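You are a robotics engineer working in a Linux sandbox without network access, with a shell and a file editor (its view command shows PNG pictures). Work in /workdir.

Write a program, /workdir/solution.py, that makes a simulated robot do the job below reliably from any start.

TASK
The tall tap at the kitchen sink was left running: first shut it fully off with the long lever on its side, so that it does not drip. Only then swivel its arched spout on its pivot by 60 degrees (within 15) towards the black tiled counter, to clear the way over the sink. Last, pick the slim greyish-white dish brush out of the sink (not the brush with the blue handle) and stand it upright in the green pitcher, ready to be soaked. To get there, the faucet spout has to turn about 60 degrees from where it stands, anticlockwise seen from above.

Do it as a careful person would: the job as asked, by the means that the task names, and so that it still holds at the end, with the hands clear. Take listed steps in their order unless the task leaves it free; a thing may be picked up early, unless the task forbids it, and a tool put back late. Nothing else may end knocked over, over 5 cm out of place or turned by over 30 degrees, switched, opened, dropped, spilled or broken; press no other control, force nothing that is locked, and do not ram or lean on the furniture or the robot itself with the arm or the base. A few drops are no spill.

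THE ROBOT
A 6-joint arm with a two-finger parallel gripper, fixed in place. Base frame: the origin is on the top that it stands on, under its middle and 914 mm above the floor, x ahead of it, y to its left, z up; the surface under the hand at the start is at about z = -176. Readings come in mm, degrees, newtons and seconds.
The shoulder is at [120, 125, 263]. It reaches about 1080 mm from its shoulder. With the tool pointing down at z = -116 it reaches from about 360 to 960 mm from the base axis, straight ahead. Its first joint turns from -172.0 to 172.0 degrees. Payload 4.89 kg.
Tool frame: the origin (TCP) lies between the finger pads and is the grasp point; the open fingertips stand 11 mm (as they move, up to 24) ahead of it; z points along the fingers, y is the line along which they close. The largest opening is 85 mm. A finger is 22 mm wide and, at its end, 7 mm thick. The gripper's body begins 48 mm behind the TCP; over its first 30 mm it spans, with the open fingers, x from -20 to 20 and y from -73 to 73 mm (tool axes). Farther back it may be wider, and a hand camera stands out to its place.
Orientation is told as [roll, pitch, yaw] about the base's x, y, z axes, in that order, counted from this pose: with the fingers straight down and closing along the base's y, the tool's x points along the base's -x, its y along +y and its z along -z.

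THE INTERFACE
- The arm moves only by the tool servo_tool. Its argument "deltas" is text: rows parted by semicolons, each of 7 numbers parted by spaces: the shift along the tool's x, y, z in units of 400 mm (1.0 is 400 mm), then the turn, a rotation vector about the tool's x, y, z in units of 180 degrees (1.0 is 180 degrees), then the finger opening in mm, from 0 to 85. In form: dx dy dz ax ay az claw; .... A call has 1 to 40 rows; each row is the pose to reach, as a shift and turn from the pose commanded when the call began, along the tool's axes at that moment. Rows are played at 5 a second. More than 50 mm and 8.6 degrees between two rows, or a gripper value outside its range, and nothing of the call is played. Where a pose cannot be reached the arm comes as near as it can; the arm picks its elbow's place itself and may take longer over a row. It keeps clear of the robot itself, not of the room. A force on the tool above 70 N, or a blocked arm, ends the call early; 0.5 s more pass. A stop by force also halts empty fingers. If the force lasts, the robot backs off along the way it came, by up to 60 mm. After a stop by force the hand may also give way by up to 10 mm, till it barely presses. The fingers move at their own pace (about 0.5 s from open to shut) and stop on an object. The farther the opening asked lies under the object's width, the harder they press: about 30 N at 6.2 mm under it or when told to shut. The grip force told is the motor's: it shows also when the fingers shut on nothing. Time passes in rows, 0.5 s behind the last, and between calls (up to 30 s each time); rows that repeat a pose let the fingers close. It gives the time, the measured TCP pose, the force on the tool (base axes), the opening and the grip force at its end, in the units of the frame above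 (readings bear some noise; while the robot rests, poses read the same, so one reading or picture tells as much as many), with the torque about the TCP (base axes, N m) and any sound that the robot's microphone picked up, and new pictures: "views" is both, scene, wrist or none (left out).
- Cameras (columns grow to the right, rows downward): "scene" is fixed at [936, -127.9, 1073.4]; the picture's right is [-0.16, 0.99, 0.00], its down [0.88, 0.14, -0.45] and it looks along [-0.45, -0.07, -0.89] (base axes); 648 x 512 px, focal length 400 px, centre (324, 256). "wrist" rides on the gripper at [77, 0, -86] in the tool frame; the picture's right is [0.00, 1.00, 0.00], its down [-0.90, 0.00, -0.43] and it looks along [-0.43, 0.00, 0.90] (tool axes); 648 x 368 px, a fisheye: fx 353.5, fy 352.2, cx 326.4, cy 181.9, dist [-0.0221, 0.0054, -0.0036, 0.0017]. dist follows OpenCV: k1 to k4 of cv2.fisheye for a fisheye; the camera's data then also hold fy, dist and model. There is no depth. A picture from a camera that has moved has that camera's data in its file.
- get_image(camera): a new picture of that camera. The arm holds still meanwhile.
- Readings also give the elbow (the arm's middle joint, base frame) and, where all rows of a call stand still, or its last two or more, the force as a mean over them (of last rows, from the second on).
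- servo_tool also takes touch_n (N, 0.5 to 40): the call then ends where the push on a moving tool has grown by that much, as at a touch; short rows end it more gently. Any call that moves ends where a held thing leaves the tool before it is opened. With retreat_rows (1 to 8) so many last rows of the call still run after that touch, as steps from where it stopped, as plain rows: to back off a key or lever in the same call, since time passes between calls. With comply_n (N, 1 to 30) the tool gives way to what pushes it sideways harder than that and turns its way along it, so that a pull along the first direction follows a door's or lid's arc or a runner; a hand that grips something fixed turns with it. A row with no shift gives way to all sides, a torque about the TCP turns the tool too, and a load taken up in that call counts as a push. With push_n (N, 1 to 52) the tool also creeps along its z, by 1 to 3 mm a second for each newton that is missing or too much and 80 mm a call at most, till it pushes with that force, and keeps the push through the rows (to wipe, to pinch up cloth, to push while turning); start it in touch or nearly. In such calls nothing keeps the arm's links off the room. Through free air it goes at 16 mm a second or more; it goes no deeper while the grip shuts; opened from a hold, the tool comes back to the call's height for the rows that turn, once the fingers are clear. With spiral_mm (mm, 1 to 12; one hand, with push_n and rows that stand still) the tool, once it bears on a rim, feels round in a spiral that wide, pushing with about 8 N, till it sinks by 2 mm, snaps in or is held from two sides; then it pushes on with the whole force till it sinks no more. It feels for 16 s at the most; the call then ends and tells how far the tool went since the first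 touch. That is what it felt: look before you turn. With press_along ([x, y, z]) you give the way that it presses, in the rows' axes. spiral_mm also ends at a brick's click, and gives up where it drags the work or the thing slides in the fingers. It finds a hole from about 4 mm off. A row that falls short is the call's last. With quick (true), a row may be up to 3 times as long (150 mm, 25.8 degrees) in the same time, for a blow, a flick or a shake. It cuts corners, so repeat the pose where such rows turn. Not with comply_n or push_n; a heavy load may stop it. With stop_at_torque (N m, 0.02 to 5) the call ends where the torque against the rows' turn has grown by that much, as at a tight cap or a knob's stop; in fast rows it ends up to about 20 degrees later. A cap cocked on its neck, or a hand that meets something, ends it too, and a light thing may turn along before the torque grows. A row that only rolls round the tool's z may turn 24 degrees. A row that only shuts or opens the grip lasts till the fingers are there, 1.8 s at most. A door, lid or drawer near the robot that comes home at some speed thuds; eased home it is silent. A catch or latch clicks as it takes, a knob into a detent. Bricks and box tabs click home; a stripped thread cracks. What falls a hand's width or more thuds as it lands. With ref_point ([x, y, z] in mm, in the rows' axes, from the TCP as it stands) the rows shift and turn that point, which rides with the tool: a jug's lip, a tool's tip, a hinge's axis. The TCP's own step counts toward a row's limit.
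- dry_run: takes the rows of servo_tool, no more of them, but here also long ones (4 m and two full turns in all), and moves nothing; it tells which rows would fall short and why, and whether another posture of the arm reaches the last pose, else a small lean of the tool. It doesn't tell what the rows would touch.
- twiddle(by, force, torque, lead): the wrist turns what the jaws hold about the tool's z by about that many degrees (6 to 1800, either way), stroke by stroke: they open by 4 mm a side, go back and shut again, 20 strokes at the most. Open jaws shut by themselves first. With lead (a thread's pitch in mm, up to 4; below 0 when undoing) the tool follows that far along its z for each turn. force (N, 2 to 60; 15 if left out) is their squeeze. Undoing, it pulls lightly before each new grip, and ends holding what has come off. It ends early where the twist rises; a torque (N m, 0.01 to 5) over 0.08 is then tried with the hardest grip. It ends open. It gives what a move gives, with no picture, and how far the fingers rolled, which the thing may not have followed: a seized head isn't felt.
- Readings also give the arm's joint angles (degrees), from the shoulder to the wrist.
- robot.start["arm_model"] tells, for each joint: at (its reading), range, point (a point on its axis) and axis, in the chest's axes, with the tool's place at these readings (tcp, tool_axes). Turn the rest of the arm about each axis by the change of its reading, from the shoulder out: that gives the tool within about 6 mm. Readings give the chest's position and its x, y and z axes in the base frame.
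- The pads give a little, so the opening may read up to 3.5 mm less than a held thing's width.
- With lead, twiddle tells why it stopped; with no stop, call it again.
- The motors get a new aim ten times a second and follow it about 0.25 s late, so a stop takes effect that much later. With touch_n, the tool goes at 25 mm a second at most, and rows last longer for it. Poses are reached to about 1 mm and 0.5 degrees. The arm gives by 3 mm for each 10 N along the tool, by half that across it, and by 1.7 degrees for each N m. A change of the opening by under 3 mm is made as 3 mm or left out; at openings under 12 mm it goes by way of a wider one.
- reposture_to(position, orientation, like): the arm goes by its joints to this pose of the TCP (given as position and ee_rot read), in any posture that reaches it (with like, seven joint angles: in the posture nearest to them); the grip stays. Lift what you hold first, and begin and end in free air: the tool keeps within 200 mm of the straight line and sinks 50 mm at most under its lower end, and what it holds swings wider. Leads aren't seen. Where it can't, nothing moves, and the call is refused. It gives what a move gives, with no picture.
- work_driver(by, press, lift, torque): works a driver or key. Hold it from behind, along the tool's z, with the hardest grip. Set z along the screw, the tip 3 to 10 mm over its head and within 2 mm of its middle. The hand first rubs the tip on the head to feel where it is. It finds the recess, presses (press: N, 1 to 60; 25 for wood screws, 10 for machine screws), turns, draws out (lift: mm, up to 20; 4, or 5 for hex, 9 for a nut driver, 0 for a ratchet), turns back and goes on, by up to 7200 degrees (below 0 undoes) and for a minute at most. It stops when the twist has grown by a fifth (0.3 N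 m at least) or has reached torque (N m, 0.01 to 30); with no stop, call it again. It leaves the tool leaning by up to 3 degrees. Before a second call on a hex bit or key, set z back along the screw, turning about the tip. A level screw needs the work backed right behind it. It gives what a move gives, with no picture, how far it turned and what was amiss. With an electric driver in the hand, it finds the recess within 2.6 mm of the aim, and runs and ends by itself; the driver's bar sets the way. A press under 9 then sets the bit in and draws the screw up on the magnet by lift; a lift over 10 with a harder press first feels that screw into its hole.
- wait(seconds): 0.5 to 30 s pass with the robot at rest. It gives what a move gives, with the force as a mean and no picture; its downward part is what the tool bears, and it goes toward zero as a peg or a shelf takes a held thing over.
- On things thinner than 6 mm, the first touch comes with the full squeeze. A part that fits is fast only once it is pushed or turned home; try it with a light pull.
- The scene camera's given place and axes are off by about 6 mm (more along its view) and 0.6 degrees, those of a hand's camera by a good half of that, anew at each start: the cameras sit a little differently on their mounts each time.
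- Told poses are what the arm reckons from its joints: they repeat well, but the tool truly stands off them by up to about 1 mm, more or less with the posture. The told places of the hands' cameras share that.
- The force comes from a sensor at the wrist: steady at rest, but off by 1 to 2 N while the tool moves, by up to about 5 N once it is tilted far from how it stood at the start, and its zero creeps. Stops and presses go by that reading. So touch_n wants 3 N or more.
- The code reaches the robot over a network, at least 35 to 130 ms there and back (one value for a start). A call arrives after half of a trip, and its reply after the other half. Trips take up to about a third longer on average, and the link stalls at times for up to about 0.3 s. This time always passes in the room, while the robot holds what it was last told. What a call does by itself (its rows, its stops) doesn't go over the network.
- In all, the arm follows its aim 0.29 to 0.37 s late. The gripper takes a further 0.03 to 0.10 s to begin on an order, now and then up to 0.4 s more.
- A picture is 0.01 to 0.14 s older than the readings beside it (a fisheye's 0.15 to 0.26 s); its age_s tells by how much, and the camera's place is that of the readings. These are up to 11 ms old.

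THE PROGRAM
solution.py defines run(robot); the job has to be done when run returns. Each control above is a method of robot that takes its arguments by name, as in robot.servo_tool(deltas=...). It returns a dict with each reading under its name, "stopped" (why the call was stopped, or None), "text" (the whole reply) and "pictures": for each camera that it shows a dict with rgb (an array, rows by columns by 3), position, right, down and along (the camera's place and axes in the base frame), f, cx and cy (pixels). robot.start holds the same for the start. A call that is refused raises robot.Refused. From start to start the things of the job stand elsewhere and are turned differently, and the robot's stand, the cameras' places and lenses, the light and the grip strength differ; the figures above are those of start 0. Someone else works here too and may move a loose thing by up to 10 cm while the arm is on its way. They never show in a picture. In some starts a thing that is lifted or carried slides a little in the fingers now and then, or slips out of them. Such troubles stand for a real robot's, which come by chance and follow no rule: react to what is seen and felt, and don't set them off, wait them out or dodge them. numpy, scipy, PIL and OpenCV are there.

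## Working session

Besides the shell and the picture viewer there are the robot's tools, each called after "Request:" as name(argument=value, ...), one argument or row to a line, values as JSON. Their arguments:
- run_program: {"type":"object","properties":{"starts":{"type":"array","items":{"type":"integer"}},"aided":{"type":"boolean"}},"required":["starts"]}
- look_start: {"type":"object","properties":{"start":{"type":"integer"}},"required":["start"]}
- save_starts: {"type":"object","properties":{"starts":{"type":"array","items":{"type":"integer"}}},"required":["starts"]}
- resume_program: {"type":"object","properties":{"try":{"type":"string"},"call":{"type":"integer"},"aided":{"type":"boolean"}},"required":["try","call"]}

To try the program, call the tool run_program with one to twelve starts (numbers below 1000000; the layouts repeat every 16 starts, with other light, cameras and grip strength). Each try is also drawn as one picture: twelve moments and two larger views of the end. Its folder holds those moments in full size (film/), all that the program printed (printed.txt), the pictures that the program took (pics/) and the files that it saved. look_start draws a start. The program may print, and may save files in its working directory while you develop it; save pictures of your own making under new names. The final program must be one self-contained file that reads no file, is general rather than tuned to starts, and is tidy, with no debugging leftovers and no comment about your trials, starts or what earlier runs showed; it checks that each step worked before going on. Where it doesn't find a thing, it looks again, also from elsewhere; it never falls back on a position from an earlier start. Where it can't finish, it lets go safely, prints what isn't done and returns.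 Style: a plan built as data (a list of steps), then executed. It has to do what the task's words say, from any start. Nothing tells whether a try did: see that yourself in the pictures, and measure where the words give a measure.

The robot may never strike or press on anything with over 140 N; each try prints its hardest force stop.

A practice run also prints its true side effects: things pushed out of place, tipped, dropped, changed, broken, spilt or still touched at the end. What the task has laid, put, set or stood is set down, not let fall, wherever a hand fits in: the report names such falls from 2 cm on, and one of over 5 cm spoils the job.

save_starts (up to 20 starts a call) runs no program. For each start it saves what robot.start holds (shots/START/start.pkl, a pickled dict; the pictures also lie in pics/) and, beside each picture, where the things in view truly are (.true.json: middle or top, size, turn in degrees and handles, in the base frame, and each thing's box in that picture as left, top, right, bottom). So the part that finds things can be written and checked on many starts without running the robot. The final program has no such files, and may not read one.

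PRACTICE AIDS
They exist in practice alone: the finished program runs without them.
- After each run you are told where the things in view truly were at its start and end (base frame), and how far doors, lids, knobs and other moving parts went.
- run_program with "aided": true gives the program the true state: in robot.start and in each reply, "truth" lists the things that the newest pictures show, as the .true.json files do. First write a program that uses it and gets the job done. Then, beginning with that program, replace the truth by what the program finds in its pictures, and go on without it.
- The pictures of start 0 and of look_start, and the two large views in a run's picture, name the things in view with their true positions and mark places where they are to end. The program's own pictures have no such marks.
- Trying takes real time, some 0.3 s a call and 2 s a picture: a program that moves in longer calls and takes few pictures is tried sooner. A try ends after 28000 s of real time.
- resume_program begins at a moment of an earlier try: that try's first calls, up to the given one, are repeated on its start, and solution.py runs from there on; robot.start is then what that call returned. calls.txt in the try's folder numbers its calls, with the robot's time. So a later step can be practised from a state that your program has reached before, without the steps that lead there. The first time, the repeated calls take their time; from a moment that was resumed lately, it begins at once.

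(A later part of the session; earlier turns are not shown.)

```bash
cd /workdir; sh dev/sm.sh 018; wc -l dev/parts/*.py
```

```text
== 018_start103 39 floor False True [ 0.1 0.1 -4. ]|43 !! ['stopped in row 10: the held thing left the tool; the commanded pose is now the measured one']|43 make room for the hand at the brush's tail: the hand did not get where it was sent (stopped in row 10: the held thing left the tool; the commanded pose is now the measured one)|46 brush 0.54 [ 71.7 284.5 -176.2] [ 95.8 -28.4 3.8] next 0.37|46 stands 0.000|49 brush 0.55 [ 67.9 280. -176.4] [ 96.5 -25.9 3.9] next 0.30|49 stands 0.000|52 brush 0.44 [ 77.4 282.8 -176.3] [ 95.8 -28.4 3.9] next 0.40|52 stands 0.000|55 brush 0.61 [ -25.7 241.9 -178.4] [-92.3 38.2 4.7] next 0.33|55 stands 0.000|58 brush 0.55 [ 71.7 284.5 -176.2] [ 95.8 -28.4 3.8] next 0.33|58 stands 0.000|61 brush 0.59 [ 68.3 281.4 -176.4] [ 96.5 -25.9 3.9] next 0.31|61 stands 0.000|64 brush 0.39 [ 81.5 392.7 -170.7] [-99.9 -2.6 2.1] next 0.36|64 stands 0.000|67 brush 0.57 [ -25.7 241.9 -178.4] [-92.3 38.2 4.7] next 0.36|67 stands 0.000|68 NOT DONE: find the brush and the pitcher; make room for the hand at the brush's tail; pick up the brush; set the brush down in the pitcher; leave the brush standing in the pitcher
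== 018_start105 32 brush 0.76 [ 89. 329.5 -173.9] [ -0. -99.9 3.4] next 0.45|68 stands 0.007|71 stands 0.010|74 brush 0.46 [ -62.4 260.9 -177.4] [-93.3 35.8 4.7] next 0.30|74 stands 0.024|77 brush 0.25 [ -15.9 394. -170.7] [99.9 -2.6 2.1] next 0.24|77 stands 0.010|80 brush 0.26 [-328.6 338.1 -170.4] [99.1 13.1 1.7] next 0.26|80 stands 0.016
== 018_start110 55 held 0.98 [24.] [0.] [-0.5]|67 pitcher 0.46 [256. 203. 0.]|70 pitcher 0.54 [253. 202. 0.]
== 018_start111 69 pitcher 0.53 [297. 324. 0.]
== 018_start112 69 pitcher 0.58 [265. 310. 0.]
== 018_start113 
== 018_start208 1 !! ["out of reach, approached as far as the arm can: row 2 (row 2: the arm would meet the robot's body; short by 8.0 mm and 0.0 degrees)"]|1 find the sink and its tap: the hand did not get where it was sent (it fell short)|2 !! ["out of reach, approached as far as the arm can: row 1 (row 1: the arm would meet the robot's body; short by 13.0 mm and 0.0 degrees)"]|2 find the sink and its tap: the hand did not get where it was sent (it fell short)|2 NOT DONE: find the sink and its tap; shut the tap with its lever; swivel the spout by 60 degrees; find the brush and the pitcher; make room for the hand at the brush's tail; pick up the brush; set t
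== 018_start22 1 !! ["out of reach, approached as far as the arm can: row 2 (row 2: the arm would meet the robot's body; short by 15.0 mm and 0.0 degrees)"]|1 find the sink and its tap: the hand did not get where it was sent (it fell short)|2 !! ["out of reach, approached as far as the arm can: row 1 (row 1: the arm would meet the robot's body; short by 14.0 mm and 0.0 degrees)"]|2 find the sink and its tap: the hand did not get where it was sent (it fell short)|2 NOT DONE: find the sink and its tap; shut the tap with its lever; swivel the spout by 60 degrees; find the brush and the pitcher; make room for the hand at the brush's tail; pick up the brush; set t
== 018_start243 32 brush 0.86 [ 92. 329.5 -173.9] [ -0. -99.9 3.4] next 0.48|48 !! ['heard: thud, thud', 'stopped in row 6: the held thing left the tool; the commanded pose is now the measured one']|48 pick up the brush: the hand did not get where it was sent (stopped in row 6: the held thing left the tool; the commanded pose is now the measured one)|52 brush 0.68 [ 81.2 368.2 -172. ] [-50. -86.6 1. ] next 0.36|58 lying 0.91 0.36 [2.] [1.] -3.0|61 lying 0.88 0.26 [-0.5] [-1.] 0.0|61 make room for the hand at the brush's tail: the brush no longer lies where it was seen|65 brush 0.77 [ 81.2 368.2 -172. ] [-50. -86.6 1. ] next 0.40|71 lying 0.95 0.43 [2.] [1.5] -1.5|74 lying 0.87 0.35 [-0.8] [-1.5] -3.0|74 make room for the hand at the brush's tail: the brush no longer lies where it was seen|78 brush 0.70 [ 82. 369.5 -171.9] [-50. -86.6 0.9] next 0.40|84 lying 0.90 0.48 [1.8] [0.8] 0.0|87 lying 0.84 0.29 [-0.5] [-0.5] -1.0|87 make room for the hand at the brush's tail: the brush no longer lies where it was seen|91 brush 0.59 [ 85.5 366.4 -172.1] [-52.2 -85.3 1. ] next 0.39|91 stands 0.000|94 brush 0.73 [ 83.1 365.4 -172.1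] [-50. -86.6 1.1] next 0.28|94 pitcher 0.60 [227. 219. 0.]|97 lying 0.93 0.36 [-1.8] [0.5] -4.0|100 lying 0.84 0.43 [0.2] [0.] -3.5|119 brush 0.49 [-190. 285.4 -174.1] [99.8 5.2 1.7] next 0.44|119 stands 0.000|122 brush 0.45 [ 15. 293.4 -175.8] [-99.9 -2.6 3.5] next 0.30|122 stands 0.000|125 brush 0.49 [-283.8 342.5 -171.6] [99.1 13. 2.3] next 0.45|125 stands 0.000|128 brush 0.55 [ 21. 293.6 -175.8] [-99.9 -2.6 3.4] next 0.35|128 stands 0.000|131 brush 0.57 [ 27. 293.7 -175.7] [-99.9 -2.6 3.4] next 0.31|131 pitcher 0.59 [229. 220. 0.]|131 stands 0.000|134 brush 0.62 [ 19. 288.5 -176. ] [-99.9 0. 3.5] next 0.32|134 pitcher 0.57 [229. 220. 0.]|137 lying 0.84 0.34 [-3.5] [0.2] -14.0|137 pick up the brush: the brush no longer lies where it was seen|140 brush 0.34 [ 22.3 295. -175.7] [-99.8 -5.2 3.4] next 0.33|140 stands 0.000|143 brush 0.45 [ 16.5 293.5 -175.8] [-99.9 -2.6 3.5] next 0.34|143 stands 0.000|146 brush 0.51 [ 22.5 295.1 -175.7] [-99.9 -2.6 3.4] next 0.47|146 stands 0.000|149 brush 0.68 [ 21. 293.6 -175.8] [-99.9 -2.6 3.4] next 0.31|155 lying 0.66 0.49 [-0.2] [0.] 0.0|155 pick up the brush: the brush no longer lies where it was seen|157 NOT DONE: pick up the brush; set the brush down in the pitcher; leave the brush standing in the pitcher
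== 018_start245 47 !! ['heard: thud', 'stopped in row 4: the held thing left the tool; the commanded pose is now the measured one']|47 pick up the brush: the hand did not get where it was sent (stopped in row 4: the held thing left the tool; the commanded pose is now the measured one)|51 brush 0.74 [ 94.4 344.9 -173.1] [ -5.2 -99.8 2.8] next 0.42
== 018_start247 32 pitcher 0.53 [198. 318. 0.]|35 pitcher 0.56 [197. 316. 0.]|40 floor False True [-0.6 1.2 -3.3]|48 floor False True [-1.1 -1.3 3.2]|54 brush 0.31 [ 22. 315.5 -174.6] [-100. 0. 3.] next 0.30|54 pitcher 0.50 [196. 315. 0.]|57 brush 0.28 [ 16.9 292.6 -175.8] [-99.9 2.6 3.5] next 0.25|57 pitcher 0.53 [197. 316. 0.]|57 stands 0.000|60 brush 0.41 [ 22.9 292.4 -175.8] [-99.9 2.6 3.4] next 0.34|60 stands 0.000|63 brush 0.42 [ 25. 294.5 -175.7] [-99.9 0. 3.4] next 0.31|63 stands 0.000|66 brush 0.32 [ 141.6 293. -175.8] [-99.1 13. 2.9] next 0.31|66 pitcher 0.56 [197. 315. 0.]|66 stands 0.000|71 brush 0.47 [ 16.9 292.6 -175.8] [-99.9 2.6 3.5] next 0.36|71 pitcher 0.60 [197. 317. 0.]|71 stands 0.000|74 brush 0.39 [-100.5 357.5 -172.5] [100. 0. 2.2] next 0.33|74 stands 0.000|77 brush 0.51 [ 20.5 294.5 -175.7] [-99.9 0. 3.4] next 0.31|77 stands 0.000|80 brush 0.34 [ 141.4 291.5 -175.9] [-99.1 13. 2.9] next 0.29|80 pitcher 0.57 [196. 315. 0.]|80 stands 0.000|83 brush 0.38 [ 16.9 292.6 -175.8] [-99.9 2.6 3.5] next 0.36|83 pitcher 0.59 [196. 316. 0.]|83 stands 0.000|87 brush 0.38 [ -99. 357.5 -172.5] [100. 0. 2.2] next 0.32|87 stands 0.000|90 brush 0.48 [ 21.4 291. -175.9] [-99.9 2.6 3.5] next 0.25|90 stands 0.000|91 NOT DONE: find the brush and the pitcher; make room for the hand at the brush's tail; pick up the brush; set the brush down in the pitcher; leave the brush standing in the pitcher
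== 018_start252 60 seated [-17.5 4.5 6.4]|68 stands 0.088
   62 dev/parts/10_geometry.py
   62 dev/parts/20_shapes.py
  274 dev/parts/30_views.py
  213 dev/parts/35_things.py
   83 dev/parts/40_arm.py
  226 dev/parts/50_motion.py
  152 dev/parts/60_tap.py
  220 dev/parts/70_brush.py
   67 dev/parts/80_plan.py
 1359 total
```

```bash
cd /workdir; cat dev/parts/50_motion.py dev/parts/60_tap.py
```

```text
# ---------------------------------------------------------------- moving and looking
# A pose is a pair (position, axes). The poses below are in the sink's frame.

def gaps_to_blocks(spheres, blocks):
    outside = np.maximum(blocks[:, 0] - spheres[:, None, :3], spheres[:, None, :3] - blocks[:, 1])
    distance = np.linalg.norm(np.maximum(outside, 0), axis=2) + np.minimum(outside.max(axis=2), 0)
    return np.min(distance - spheres[:, 3:], axis=0)


def gap_between(spheres, others):
    return np.min(cdist(spheres[:, :3], others[:, :3]) - spheres[:, 3:] - others[:, 3], initial=FAR)


def span(start, end):
    """How far two poses lie apart in mm, with a degree counted as 5 mm."""
    return max(np.linalg.norm(end[0] - start[0]), 5 * np.linalg.norm(turn_between(start[1], end[1])))


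def between(start, end, step):
    """Poses on the straight way from one pose to another, the first left out."""
    rotation, count = turn_between(start[1], end[1]), int(span(start, end) / step) + 1
    return [(start[0] + (end[0] - start[0]) * part, start[1] @ spin(rotation, part))
            for part in np.arange(1, count + 1) / count]


def through(stops, step):
    """Poses on the straight ways from stop to stop."""
    return [stops[0]] + [pose for a, b in zip(stops, stops[1:]) for pose in between(a, b, step)]


def shifted(pose, shift):
    return pose[0] + shift, pose[1]


def backed(pose, distance):
    return shifted(pose, -distance * pose[1][:, 2])


def looking(eye, target, camera_side):
    """The pose that puts the hand camera at the eye, aimed at the target."""
    axes = tool_axes(np.subtract(target, eye), np.asarray(camera_side, float)) @ CAMERA_AXES.T
    return eye - axes @ CAMERA_IN_TOOL, axes


class Rig:
    """The robot in the kitchen: what is known of the room, moves that keep clear of it, and pictures."""

    def __init__(self, robot):
        self.robot, self.reading, self.arm = robot, robot.start, Arm(robot.start)
        self.opening, self.aim = 85.0, self.tool     # as last commanded
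        self.first_views = [self.view(name, picture) for name, picture in robot.start["pictures"].items()]
        self.kitchen, self.agreement = Kitchen(), 0.0
        self.spout_start = self.pitcher = None
        self.brush = None                            # as it lies in the basin
        self.held = None                             # the brush in the tool's frame
        self.standing = False                        # whether the brush was seen standing in the pitcher

    @property
    def joints(self):
        return np.array(self.reading["joint angles"])[Arm.MOVING]

    @property
    def tool(self):
        """The tool's pose in the base frame."""
        turn = Rotation.from_euler("xyz", self.reading["ee_rot"], degrees=True).as_matrix()
        return np.array(self.reading["position"], float), turn @ DOWN

    @property
    def pose(self):
        return self.from_base(self.tool)

    def from_base(self, pose):
        origin, frame = self.kitchen.frame()
        return frame.T @ (pose[0] - origin), frame.T @ pose[1]

    def to_base(self, pose):
        origin, frame = self.kitchen.frame()
        return frame @ pose[0] + origin, frame @ pose[1]

    def solve(self, pose):
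        return self.arm.inverse(*self.to_base(pose))

    def view(self, name, picture, held=None):
        position, axes = self.tool
        hand = placed(hand_spheres(self.reading["opening"], held), axes, position)
        return View(name, picture, self.tool, np.vstack([hand, *self.arm.links(self.joints), STAND]))

    def look(self, name="wrist"):
        """A new picture, taken once the arm has come to rest."""
        self.wait()
        return self.view(name, self.robot.get_image(camera=name)["pictures"][name], self.held)

    def gaps(self, poses, opening=None, touching=None, loaded=True, over_basin=False):
        """Pose by pose, the gap to each part of the room; the hand may meet the part that it is touching."""
        origin, frame = self.kitchen.frame()
        hand = hand_spheres(self.opening if opening is None else opening, self.held if loaded else None)
        blocks = np.vstack([BLOCKS, BASIN_LID]) if over_basin else BLOCKS
        things = {"fixtures": FIXTURES, "spout": balls(spout_knots(self.kitchen.spout), 10),
                  "lever": balls(lever_knots(self.kitchen.lever), 10),
                  "stand": placed(STAND, frame.T, -frame.T @ origin),
                  "pitcher": self.pitcher.spheres if self.pitcher else np.zeros((0, 4))}
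        before = None
        for position, axes in poses:
            joints = self.solve((position, axes))
            if joints is None or before is not None and np.abs(joints - before).max() > 120:
                yield np.array([-np.inf])
                return
            upper, lower = (placed(part, frame.T, -frame.T @ origin) for part in self.arm.links(joints))
            limb, before = np.vstack([lower, placed(hand, axes, position)]), joints
            yield np.r_[gaps_to_blocks(limb, blocks), gap_between(upper, things["spout"]),
                        [gap_between(lower if name == touching else limb, thing) for name, thing in things.items()]]

    def clearance(self, poses, needed=0.0, give_up=-np.inf, **how):
        """By how much the gaps on the way through these poses exceed the needed ones, at the least."""
        least = np.inf
        for gaps in self.gaps(poses, **how):
            least = min(least, np.min(gaps - needed))
            if least <= give_up:
                break
        return least

    def roomiest(self, options, way_of, wanted, least=3.0, **how):
        """The first option whose way has the wanted gap, or else the one with the widest; None if none has room."""
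        best, widest = None, least
        for option in options:
            gap = self.clearance(way_of(option), give_up=widest, **how)
            if gap > widest:
                best, widest = option, gap
            if widest >= wanted:
                break
        note('roomiest %.0f' % widest, best if isinstance(best, tuple) and np.isscalar(best[0]) else '')
        return best

    def play(self, poses, opening=None, **options):
        """Plays poses as rows, one call's worth at a time; gives the reason of a stop, if any."""
        self.opening = self.opening if opening is None else opening
        poses = [*poses, poses[-1]]
        for first in range(0, len(poses), 40):
            (position, axes), part = self.from_base(self.aim), poses[first:first + 40]
            rows = [np.r_[axes.T @ (p - position) / 400, turn_between(axes, a) / 180, self.opening] for p, a in part]
            text = "; ".join(" ".join(f"{value:.6f}" for value in row) for row in rows)
            self.reading = self.robot.servo_tool(deltas=text, **options)
            if self.reading["stopped"] or np.linalg.norm(self.pose[0] - part[-1][0]) > 20:
                self.aim = self.tool
                return self.reading["stopped"] or "it fell short"
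            self.aim = self.to_base(part[-1])
        return None

    def wait(self):
        self.reading = self.robot.wait(seconds=0.5)

    def set_opening(self, opening):
        """Moves the fingers alone, and gives the opening at which they come to rest."""
        self.play([self.from_base(self.aim)] * 3, opening)
        return self.reading["opening"]

    def follow(self, way, opening=None):
        """Plays a way through free air, and checks that the hand got to its end."""
        stopped = self.play(way, opening)
        if not stopped and np.linalg.norm(self.pose[0] - way[-1][0]) > 1.5:
            self.wait()
            self.aim = self.tool
            if np.linalg.norm(self.pose[0] - way[-1][0]) > 1.5:
                stopped = self.play(way[-1:])
        if stopped or np.linalg.norm(self.pose[0] - way[-1][0]) > 6:
            raise Trouble(f"the hand did not get where it was sent ({stopped or 'it fell short'})")

    def move(self, *goals, step=25.0):
        """Moves through free air along straight lines."""
        self.follow(through([self.pose, *goals], step)[1:])

    def feel(self, *goals, step, force):
        """Moves along straight lines until the tool is pushed with that force; tells whether it was."""
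        return bool(self.play(through([self.pose, *goals], step)[1:], touch_n=force))

    def rise(self):
        """Lifts the hand and what it holds straight out of the basin."""
        position, axes = self.pose
        hand = placed(hand_spheres(self.opening, self.held), axes, position)
        missing = RIM_Z + 35 - np.min(hand[:, 2] - hand[:, 3])
        if missing > 15:
            self.move(shifted(self.pose, missing * Z), step=20.0)

    def swing(self, start, end, step=34.0):
        """Poses on the way on which all joints turn evenly, the first left out."""
        first, last = self.solve(start), self.solve(end)
        if first is None or last is None:
            return between(start, end, step)

        def at(part):
            return self.from_base(self.arm.forward(first + (last - first) * part))

        parts = np.linspace(0, 1, 9)
        rough = [at(part) for part in parts]
        rows = np.cumsum([0] + [span(a, b) for a, b in zip(rough, rough[1:])]) / step
        marks = np.linspace(0, rows[-1], int(rows[-1]) + 2)[1:-1]
        return [at(part) for part in np.interp(marks, rows, parts)] + [end]

    def travel(self, goal, opening=None):
        """Goes to a pose by a way that keeps well clear of everything, or at least as clear as its ends are."""
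        self.rise()
        start, how = self.pose, dict(opening=opening, over_basin=True)
        needed = 35.0
        for end in (start, goal):
            gaps = next(self.gaps([end], **how))
            needed = np.minimum(needed, gaps) if np.isfinite(gaps[0]) else needed
        shifts = (120 * Y, 120 * Z, 90 * (X + Y), 150 * (Y + Z), 250 * Z)
        leaving, arriving = ([[]] + [[shifted(end, shift)] for shift in shifts] for end in (start, goal))
        routes = [[start, *stops, goal] for stops in sorted((a + b for a in leaving for b in arriving), key=len)]
        ways = ([pose for a, b in zip(route, route[1:]) for pose in self.swing(a, b)] for route in routes)
        way = self.roomiest(ways, lambda poses: poses, wanted=-0.5, least=-25.0, needed=needed, **how)
        if way is None or self.clearance(way, np.minimum(needed, 8.0), **how) < -4:
            raise Trouble("there is no clear way for the arm")
        self.follow(way, opening)

    def views_from(self, lookouts):
        """A picture from each of these poses that the hand can get to."""
        for lookout in lookouts:
            try:
                self.travel(lookout, None if self.held else 85)
            except Trouble as trouble:
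                print(f"a lookout is left out: {trouble}")
            else:
                yield self.look()


# ---------------------------------------------------------------- steps at the tap

OVER_SINK = [looking((-170, 330, 620), (-20, 170, 0), -X), looking((-60, 400, 640), (0, 190, 0), -Y)]
BESIDE_LEVER = [looking((-130, 260, 400), (-90, 60, 100), X), looking((-100, 300, 420), (-110, 50, 100), X)]
OVER_SPOUT = [looking((-70, 230, 620), (-100, 80, 240), -Y), looking((-60, 300, 580), (-110, 80, 240), X)]
SPOUT_TURN, SPOUT_TOLERANCE = 58.0, 10.0     # stays just short of the pivot's stop
LEVER_TOLERANCE, LEVER_OVERRUN = 2.5, 8.0    # the overrun presses the lever home against its stop


def rise_above_plants(rig):
    rig.move(shifted(rig.pose, max(PLANTS_Z + 35 - rig.pose[0][2], 0) * Z), step=15)


def leave_plants(rig):
    """Frees a hand that stands at the sill: upwards from among the leaves, backwards from their front."""
    position, axes = rig.pose
    hand = placed(hand_spheres(rig.opening), axes, position)
    missing = PLANTS_Y + 30 - np.min(hand[:, 1] - hand[:, 3])
    if position[1] < PLANTS_Y + 10:
        rise_above_plants(rig)
    elif missing > 0:
        back = -heading(rig.joints[0]) @ rig.kitchen.frame()[1]
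        rig.move(shifted(rig.pose, missing / max(back[1], 0.7) * back), step=15)


def find_sink(rig):
    views = list(rig.first_views)
    kitchen, agreement = locate_sink(views)
    for _ in range(3):
        if agreement > 0.5:
            break
        rise_above_plants(rig)
        position, axes = rig.pose
        rig.move((position, axes @ spin(Z, -np.copysign(50, rig.joints[5]))))
        views = [rig.look("wrist"), rig.look("scene")]
        kitchen, agreement = locate_sink(views)
    note('first %.2f' % agreement, kitchen.state)
    if agreement <= 0.5:
        raise Trouble("the sink is not seen")

    rig.kitchen = kitchen
    leave_plants(rig)
    for overview, close_up in zip(OVER_SINK, BESIDE_LEVER):
        rig.travel(overview, 85)
        views += [rig.look("wrist"), rig.look("scene")]
        rig.kitchen, _ = locate_sink(views)
        rig.travel(close_up)
        shown = [(view, ["sink", "spout"]) for view in views] + [(rig.look(), ["sink", "spout", "lever"])]
        rig.agreement, rig.spout_start = rig.kitchen.fit(shown, (6, 4, 3, 2)), rig.kitchen.spout
        note('fit %.2f' % rig.agreement, rig.kitchen.state)
        if sink_is_found(rig):
            break


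def sink_is_found(rig):
    return rig.agreement > 0.6


def read_angle(rig, part, lookouts, angles):
    """Measures the lever's or the spout's angle from the first of these poses that shows it clearly."""
    for view in rig.views_from(lookouts):
        angle, clarity = rig.kitchen.measure_angle(view, part, angles)
        note(part, angle, '%.2f' % clarity)
        if clarity > 0.12:
            rig.kitchen.state[Kitchen.ANGLE[part]] = angle
            return angle
    raise Trouble(f"the {part} is not seen")


def lever_grip(angle, fingers):
    """The pose that pinches the lever near its end, with the hand camera towards the tap."""
    _, _, knee, tip = lever_knots(angle)[:, :3]
    return knee + 0.62 * (tip - knee), tool_axes(fingers, knee - tip)


def lever_exit(grip):
    """The stops on the way from a grip on the lever out past the small tap."""
    return [backed(grip, 60), shifted(backed(grip, 150), 35 * X)]


def shut_tap(rig):
    start = rig.kitchen.lever

    def way(fingers):
        first, last = lever_grip(start, fingers), lever_grip(0, fingers)
        return [backed(pose, 8) for pose in through([*lever_exit(first)[::-1], first, last, *lever_exit(last)], 25)]

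    options = [heading(azimuth, dip) for azimuth in (-78, -80, -76, -82, -74) for dip in (34, 31, 37)]
    fingers = rig.roomiest(options, way, wanted=30, opening=44, touching="lever")
    if fingers is None:
        raise Trouble("there is no room for the hand at the lever")
    near, ready = lever_exit(lever_grip(start, fingers))
    rig.travel(ready, 44)
    rig.move(near)
    try:
        if rig.feel(lever_grip(start, fingers), step=8, force=8):
            raise Trouble("the fingers met something on their way round the lever")
        if rig.set_opening(0) < 12:
            raise Trouble("the lever is not between the fingers")
        # The hand does not turn with the lever, which therefore rolls outwards along the pads.
        angles = np.linspace(start, -LEVER_OVERRUN, int(abs(start + LEVER_OVERRUN) / 2.5) + 2)[1:]
        rig.play([backed(lever_grip(angle, fingers), 0.14 * (start - max(angle, 0))) for angle in angles])
        rig.wait()
    finally:
        rig.set_opening(44)
        rig.move(*lever_exit(rig.pose))


def tap_is_shut(rig):
    return read_angle(rig, "lever", BESIDE_LEVER, np.arange(-10, 55, 0.5)) < LEVER_TOLERANCE


def spout_grip(angle, place, lean):
    """The pose that pinches the spout's arch, so many degrees of arc past its top."""
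    outward = spin(X, -place) @ Z
    along, swivel = np.cross(outward, X), spin(Z, angle)
    return swivel @ (ARCH_CENTRE + (ARCH_RADIUS + 5) * outward), swivel @ spin(along, lean) @ tool_axes(-outward, along)


def swivel_spout(rig):
    start, goal = rig.kitchen.spout, rig.spout_start + SPOUT_TURN
    if abs(goal - start) < 3:
        return

    def way(option, step=15.0):
        arc = [spout_grip(angle, *option) for angle in np.linspace(start, goal, int(abs(goal - start) / step) + 2)]
        return [backed(arc[0], 80), *arc, backed(arc[-1], 40), backed(arc[-1], 80)]

    options = [(place, lean) for lean in (0, 15, -15, 25, -25) for place in (30, 40, 20)]
    option = rig.roomiest(options, way, wanted=40, opening=50, touching="spout")
    if option is None:
        raise Trouble("there is no room for the hand at the spout")
    ready, grip, *arc, _, _ = way(option, step=2.5)
    rig.travel(ready, 50)
    try:
        if rig.feel(grip, step=10, force=8):
            raise Trouble("the fingers met something on their way round the spout")
        if rig.set_opening(0) < 15:
            raise Trouble("the spout is not between the fingers")
        stopped = rig.play(arc)
        if stopped:
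            raise Trouble(f"the spout did not follow ({stopped})")
        rig.kitchen.state[Kitchen.ANGLE["spout"]] = goal
    finally:
        rig.set_opening(50)
        rig.move(backed(rig.pose, 80))


def spout_is_turned(rig):
    return abs(read_angle(rig, "spout", OVER_SPOUT, np.arange(-20, 80, 0.5)) - rig.spout_start - 60) < SPOUT_TOLERANCE
```

```bash
cd /workdir; cat dev/parts/70_brush.py dev/parts/80_plan.py
```

```text
# ---------------------------------------------------------------- steps with the brush

OVER_BASIN = [looking(eye, target, -Y) for eye, target in (
    ((60, 270, 520), (20, 255, -100)), ((170, 260, 420), (160, 260, -170)),
    ((-70, 300, 500), (-110, 260, -170)), ((40, 360, 480), (60, 250, -170)))]
# How far the camera stands short of the pitcher, how high, and by how many degrees it looks aside.
PITCHER_LOOKOUTS = [(280, 300, -20), (280, 300, 20), (190, 400, -24), (190, 400, 24), (370, 340, -20)]
BRUSH_OPENING, HOVER = 32.0, 225.0
# A grip is its distance from the tail, the fingers' tilt towards the head and their lean to the side.
# With a tilt past 90 degrees, the hand is turned round so that its camera is on the tail's side.
STANDING_GRIPS = [(45, 15, 0), (60, 15, 0), (45, 10, 0), (30, 15, 0)]
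SHIFTING_GRIPS = [(distance, turn + tilt, lean) for lean in (0, 12, -12) for tilt in (0, 15, -15, 28, -28)
                  for distance in (180, 150, 205, 115, 80, 45, 20) for turn in (0, 180)]
LAYING_PLACES = [Brush.lying(np.array([x, y, 0.0]), heading(azimuth))
                 for azimuth, y in ((180, 300), (-160, 320), (-135, 330), (-90, 330))
                 for x in (30, 0, 60, -30, 100, 160, 220, 280)]


def gripped(distance, tilt):
    """The brush in the tool's frame when the fingertips have taken it off the floor."""
    direction = heading(0, -tilt)
    return Brush((19.3 + 11 * abs(np.tan(np.radians(tilt)))) * Z - distance * direction, direction, np.zeros(3))


def holding(held, tip, direction, fingers):
    """The pose that brings the held brush's tip to that place, with the brush and the fingers pointing as given."""
    axes = tool_axes(direction, fingers) @ tool_axes(held.direction, Z).T
    return tip - axes @ held.tip, axes


def brush_grip(brush, distance, tilt, lean):
    return holding(gripped(distance, tilt), brush.at(BRUSH_LENGTH), brush.direction, spin(brush.direction, lean) @ -Z)


def column(pose):
    """Poses from the hovering height straight down to this one."""
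    return through([shifted(pose, HOVER * Z), pose], 45)[::-1]


def still_held(rig):
    """Whether the fingers are still shut on something as thick as the rod; forgets the brush if not."""
    if not 7 < rig.reading["opening"] < 17:
        rig.held = None
    return rig.held is not None


def find_things(rig):
    rig.brush, rig.standing, views = None, False, []
    if still_held(rig):
        lay_down(rig)
    for view in rig.views_from(OVER_BASIN):
        views.append(view)
        rig.brush = rig.brush or find_brush(rig.kitchen, view)
        rig.pitcher = find_pitcher(rig.kitchen, views[-2:])
        rig.standing = bool(rig.pitcher and not rig.brush and rod_stands_in(rig.kitchen, view, rig.pitcher))
        if len(views) > 1 and things_are_found(rig):
            break


def things_are_found(rig):
    return bool(rig.pitcher and (rig.brush or rig.standing))


def touch_floor(rig, pose):
    """Lowers the hand to a pose at the basin's floor, and leaves it just short of touching."""
    early = rig.feel(shifted(pose, 10 * Z), step=5, force=5)
    touched = early or rig.feel(shifted(pose, -8 * Z), step=1.5, force=4)
    note('floor', early, touched, rig.pose[0] - pose[0])
    rig.move(shifted(rig.pose, 2.5 * Z) if touched else pose)
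    return not early


def take(rig, distance, tilt, lean):
    """Takes the lying brush with that grip and lifts it out of the basin."""
    rig.travel(shifted(brush_grip(rig.brush, distance, tilt, lean), HOVER * Z), BRUSH_OPENING)
    for height in (80, 0):
        if distance < 100 and abs(tilt) < 90:
            rig.brush = refind_lying_brush(rig.kitchen, rig.look(), rig.brush)
        if rig.brush is None:
            raise Trouble("the brush no longer lies where it was seen")
        grip = brush_grip(rig.brush, distance, tilt, lean)
        if rig.feel(shifted(grip, 80 * Z), step=5, force=5) or not height and not touch_floor(rig, grip):
            raise Trouble("the hand met something on its way to the brush")
    rig.held = gripped(distance, tilt)
    rig.held.aside, rig.brush = rig.brush.aside @ rig.pose[1], None
    rig.set_opening(0)
    if not still_held(rig):
        rig.set_opening(BRUSH_OPENING)
        raise Trouble("the brush is not between the fingers")
    rig.move(shifted(rig.pose, 30 * Z), step=8)
    rig.rise()


def best_grip(rig, brush, grips, least=8.0):
    """The first of these grips that leaves the hand enough room at the lying brush, or None."""
    return rig.roomiest(grips, lambda grip: column(brush_grip(brush, *grip)), wanted=12, least=least,
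                        opening=BRUSH_OPENING, loaded=False)


def lay_down(rig):
    """Lays the held brush where its tail can be reached, clear of the drain, and lets go."""
    places = (place for place in LAYING_PLACES if np.linalg.norm(place.at(BRUSH_LENGTH - 25) - DRAIN) > 80
              and best_grip(rig, place, STANDING_GRIPS[:1], least=16))
    poses = (holding(rig.held, place.tip, place.direction, spin(place.direction, lean) @ -Z)
             for place in places for lean in (0, 10, -10))
    pose = rig.roomiest(poses, column, wanted=20)
    if pose is None:
        raise Trouble("there is no room to lay the brush down")
    rig.travel(shifted(pose, HOVER * Z))
    touch_floor(rig, pose)
    rig.held = None
    rig.set_opening(BRUSH_OPENING)
    rig.rise()


def shift_brush(rig):
    grip = best_grip(rig, rig.brush, SHIFTING_GRIPS, least=2)
    if grip is None:
        raise Trouble("there is no room for the hand at the brush")
    take(rig, *grip)
    find_things(rig)


def tail_is_free(rig):
    return bool(rig.standing or rig.brush and best_grip(rig, rig.brush, STANDING_GRIPS))


def pick_up_brush(rig):
    take(rig, *best_grip(rig, rig.brush, STANDING_GRIPS))


def brush_is_held(rig):
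    """Checks the grip by the opening and by a picture, which also tells how the brush now hangs."""
    if not still_held(rig):
        return False
    held = measure_held_brush(rig.kitchen, rig.look(), rig.pose, rig.held)
    rig.held = held or rig.held
    return still_held(rig) and held is not None


def refind_pitcher(rig):
    """Looks at the pitcher once more, past the side of the held brush."""
    def lookout(back, height, aside):
        eye = np.array([rig.pitcher.centre[0] - back, 290, height])
        return looking(eye, eye + spin(Z, aside) @ (rig.pitcher.centre + 70 * Z - eye), -X)

    lookouts = [lookout(*place) for place in PITCHER_LOOKOUTS]
    for view in rig.views_from([pose for pose in lookouts if rig.clearance([pose], over_basin=True) > 25]):
        pitcher = find_pitcher(rig.kitchen, [view])
        if pitcher:
            return pitcher
    raise Trouble("the pitcher is not seen")


def way_out(pose):
    """The stops on the open hand's way from the standing brush: back, and up past its tail."""
    return [backed(pose, 70), shifted(backed(pose, 70), 150 * Z)]


def way_into_pitcher(rig):
    """Poses with the brush's head over the pitcher, within its mouth and on its floor."""
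    def way(option):
        azimuth, slant = option
        ahead, centre = heading(azimuth), rig.pitcher.centre
        tips = (centre + 55 * Z, centre - 50 * Z, centre + PITCHER_FLOOR * Z - 1.6 * slant * ahead)
        return [holding(rig.held, tip, heading(azimuth, 90 + slant), ahead) for tip in tips]

    def in_and_out(option):
        stops = way(option)
        return through([*stops, *way_out(stops[-1])], 40)

    options = [(azimuth, slant) for slant in (8, 12, 16) for azimuth in (-15, 0, -30, 15, -45, 30, -60, 45, -75)]
    option = rig.roomiest(options, in_and_out, wanted=28, least=10, loaded=False)
    if option is None:
        raise Trouble("there is no room for the hand over the pitcher")
    return way(option)


def lower_brush(rig):
    if not still_held(rig):
        raise Trouble("the brush has slipped out of the fingers")
    rig.pitcher = refind_pitcher(rig)
    rig.travel(way_into_pitcher(rig)[0])
    if not brush_is_held(rig):
        raise Trouble("the brush is not seen between the fingers")
    over, within, seated = way_into_pitcher(rig)
    rig.travel(over)
    if not rig.feel(within, shifted(seated, 12 * Z), step=5, force=4):
        rig.feel(shifted(seated, -12 * Z), step=1.5, force=3)


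def brush_is_seated(rig):
    """Whether the head was felt to land on the pitcher's floor, which lies higher than the basin's."""
    if not (rig.reading["stopped"] and still_held(rig)):
        return False
    offset = rig.held.carried_by(rig.pose).tip - rig.pitcher.centre - PITCHER_FLOOR * Z
    note('seated', offset)
    if np.hypot(*offset[:2]) > 40 or not -6 < offset[2] < 45:
        return False
    # An early landing is right if the rod has slid down between the pads, and wrong if the pitcher has moved.
    return mouth_is_at(rig.kitchen, rig.look(), rig.pitcher) or offset[2] < 6


def let_go(rig):
    rig.held = None
    rig.set_opening(45)
    back, up = way_out(rig.pose)
    rig.move(back, step=10)
    rig.move(up)


def brush_stands(rig):
    centre = rig.pitcher.centre
    for view in rig.views_from([looking(centre + offset, centre, -Y) for offset in ((-130, 0, 380), (-200, 60, 360))]):
        pitcher = find_pitcher(rig.kitchen, [view])
        if pitcher and rod_stands_in(rig.kitchen, view, pitcher):
            return True
    return False


# ---------------------------------------------------------------- the plan

# A step is tried until its check passes. When its tries are used up, the plan goes back to the
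# step named by back_to, if there is one. A step whose skip_if holds is not needed.
Step = namedtuple("Step", "name action check tries back_to skip_if", defaults=(1, None, lambda rig: False))
SETBACKS = 6


def make_plan():
    search = "find the brush and the pitcher"
    with_brush = dict(back_to=search, skip_if=lambda rig: rig.standing)
    return [
        Step("find the sink and its tap", find_sink, sink_is_found, tries=2),
        Step("shut the tap with its lever", shut_tap, tap_is_shut, tries=3),
        Step("swivel the spout by 60 degrees", swivel_spout, spout_is_turned, tries=3),
        Step(search, find_things, things_are_found, tries=2),
        Step("make room for the hand at the brush's tail", shift_brush, tail_is_free,
             back_to=search, skip_if=tail_is_free),
        Step("pick up the brush", pick_up_brush, brush_is_held, **with_brush),
        Step("set the brush down in the pitcher", lower_brush, brush_is_seated, tries=3, **with_brush),
        Step("leave the brush standing in the pitcher", let_go, brush_stands, **with_brush),
    ]


def guarded(rig, function, name):
    """The function's result, or None after printing what went wrong."""
    try:
        return function(rig)
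    except (Trouble, rig.robot.Refused) as trouble:
        print(f"{name}: {trouble}")
        return None


def carry_out(rig, step):
    for _ in range(step.tries):
        guarded(rig, step.action, step.name)
        if guarded(rig, step.check, step.name):
            return True
    return False


def withdraw(rig):
    """Puts down what is held and takes the hand out of the basin."""
    if still_held(rig):
        guarded(rig, lay_down, "put the brush back")
    if still_held(rig):
        rig.feel(shifted(rig.pose, -450 * Z), step=5, force=4)
        rig.held = None
        rig.set_opening(BRUSH_OPENING)
    if sink_is_found(rig):
        rig.travel(OVER_SINK[0], 85)


def run(robot):
    rig, plan = Rig(robot), make_plan()
    names, index, setbacks = [step.name for step in plan], 0, 0
    while index < len(plan):
        step = plan[index]
        if step.skip_if(rig) or carry_out(rig, step):
            print(f"done: {step.name}")
            index += 1
        elif step.back_to and setbacks < SETBACKS:
            index, setbacks = names.index(step.back_to), setbacks + 1
        else:
            guarded(rig, withdraw, "withdraw")
            print("NOT DONE: " + "; ".join(names[index:]))
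            return
```

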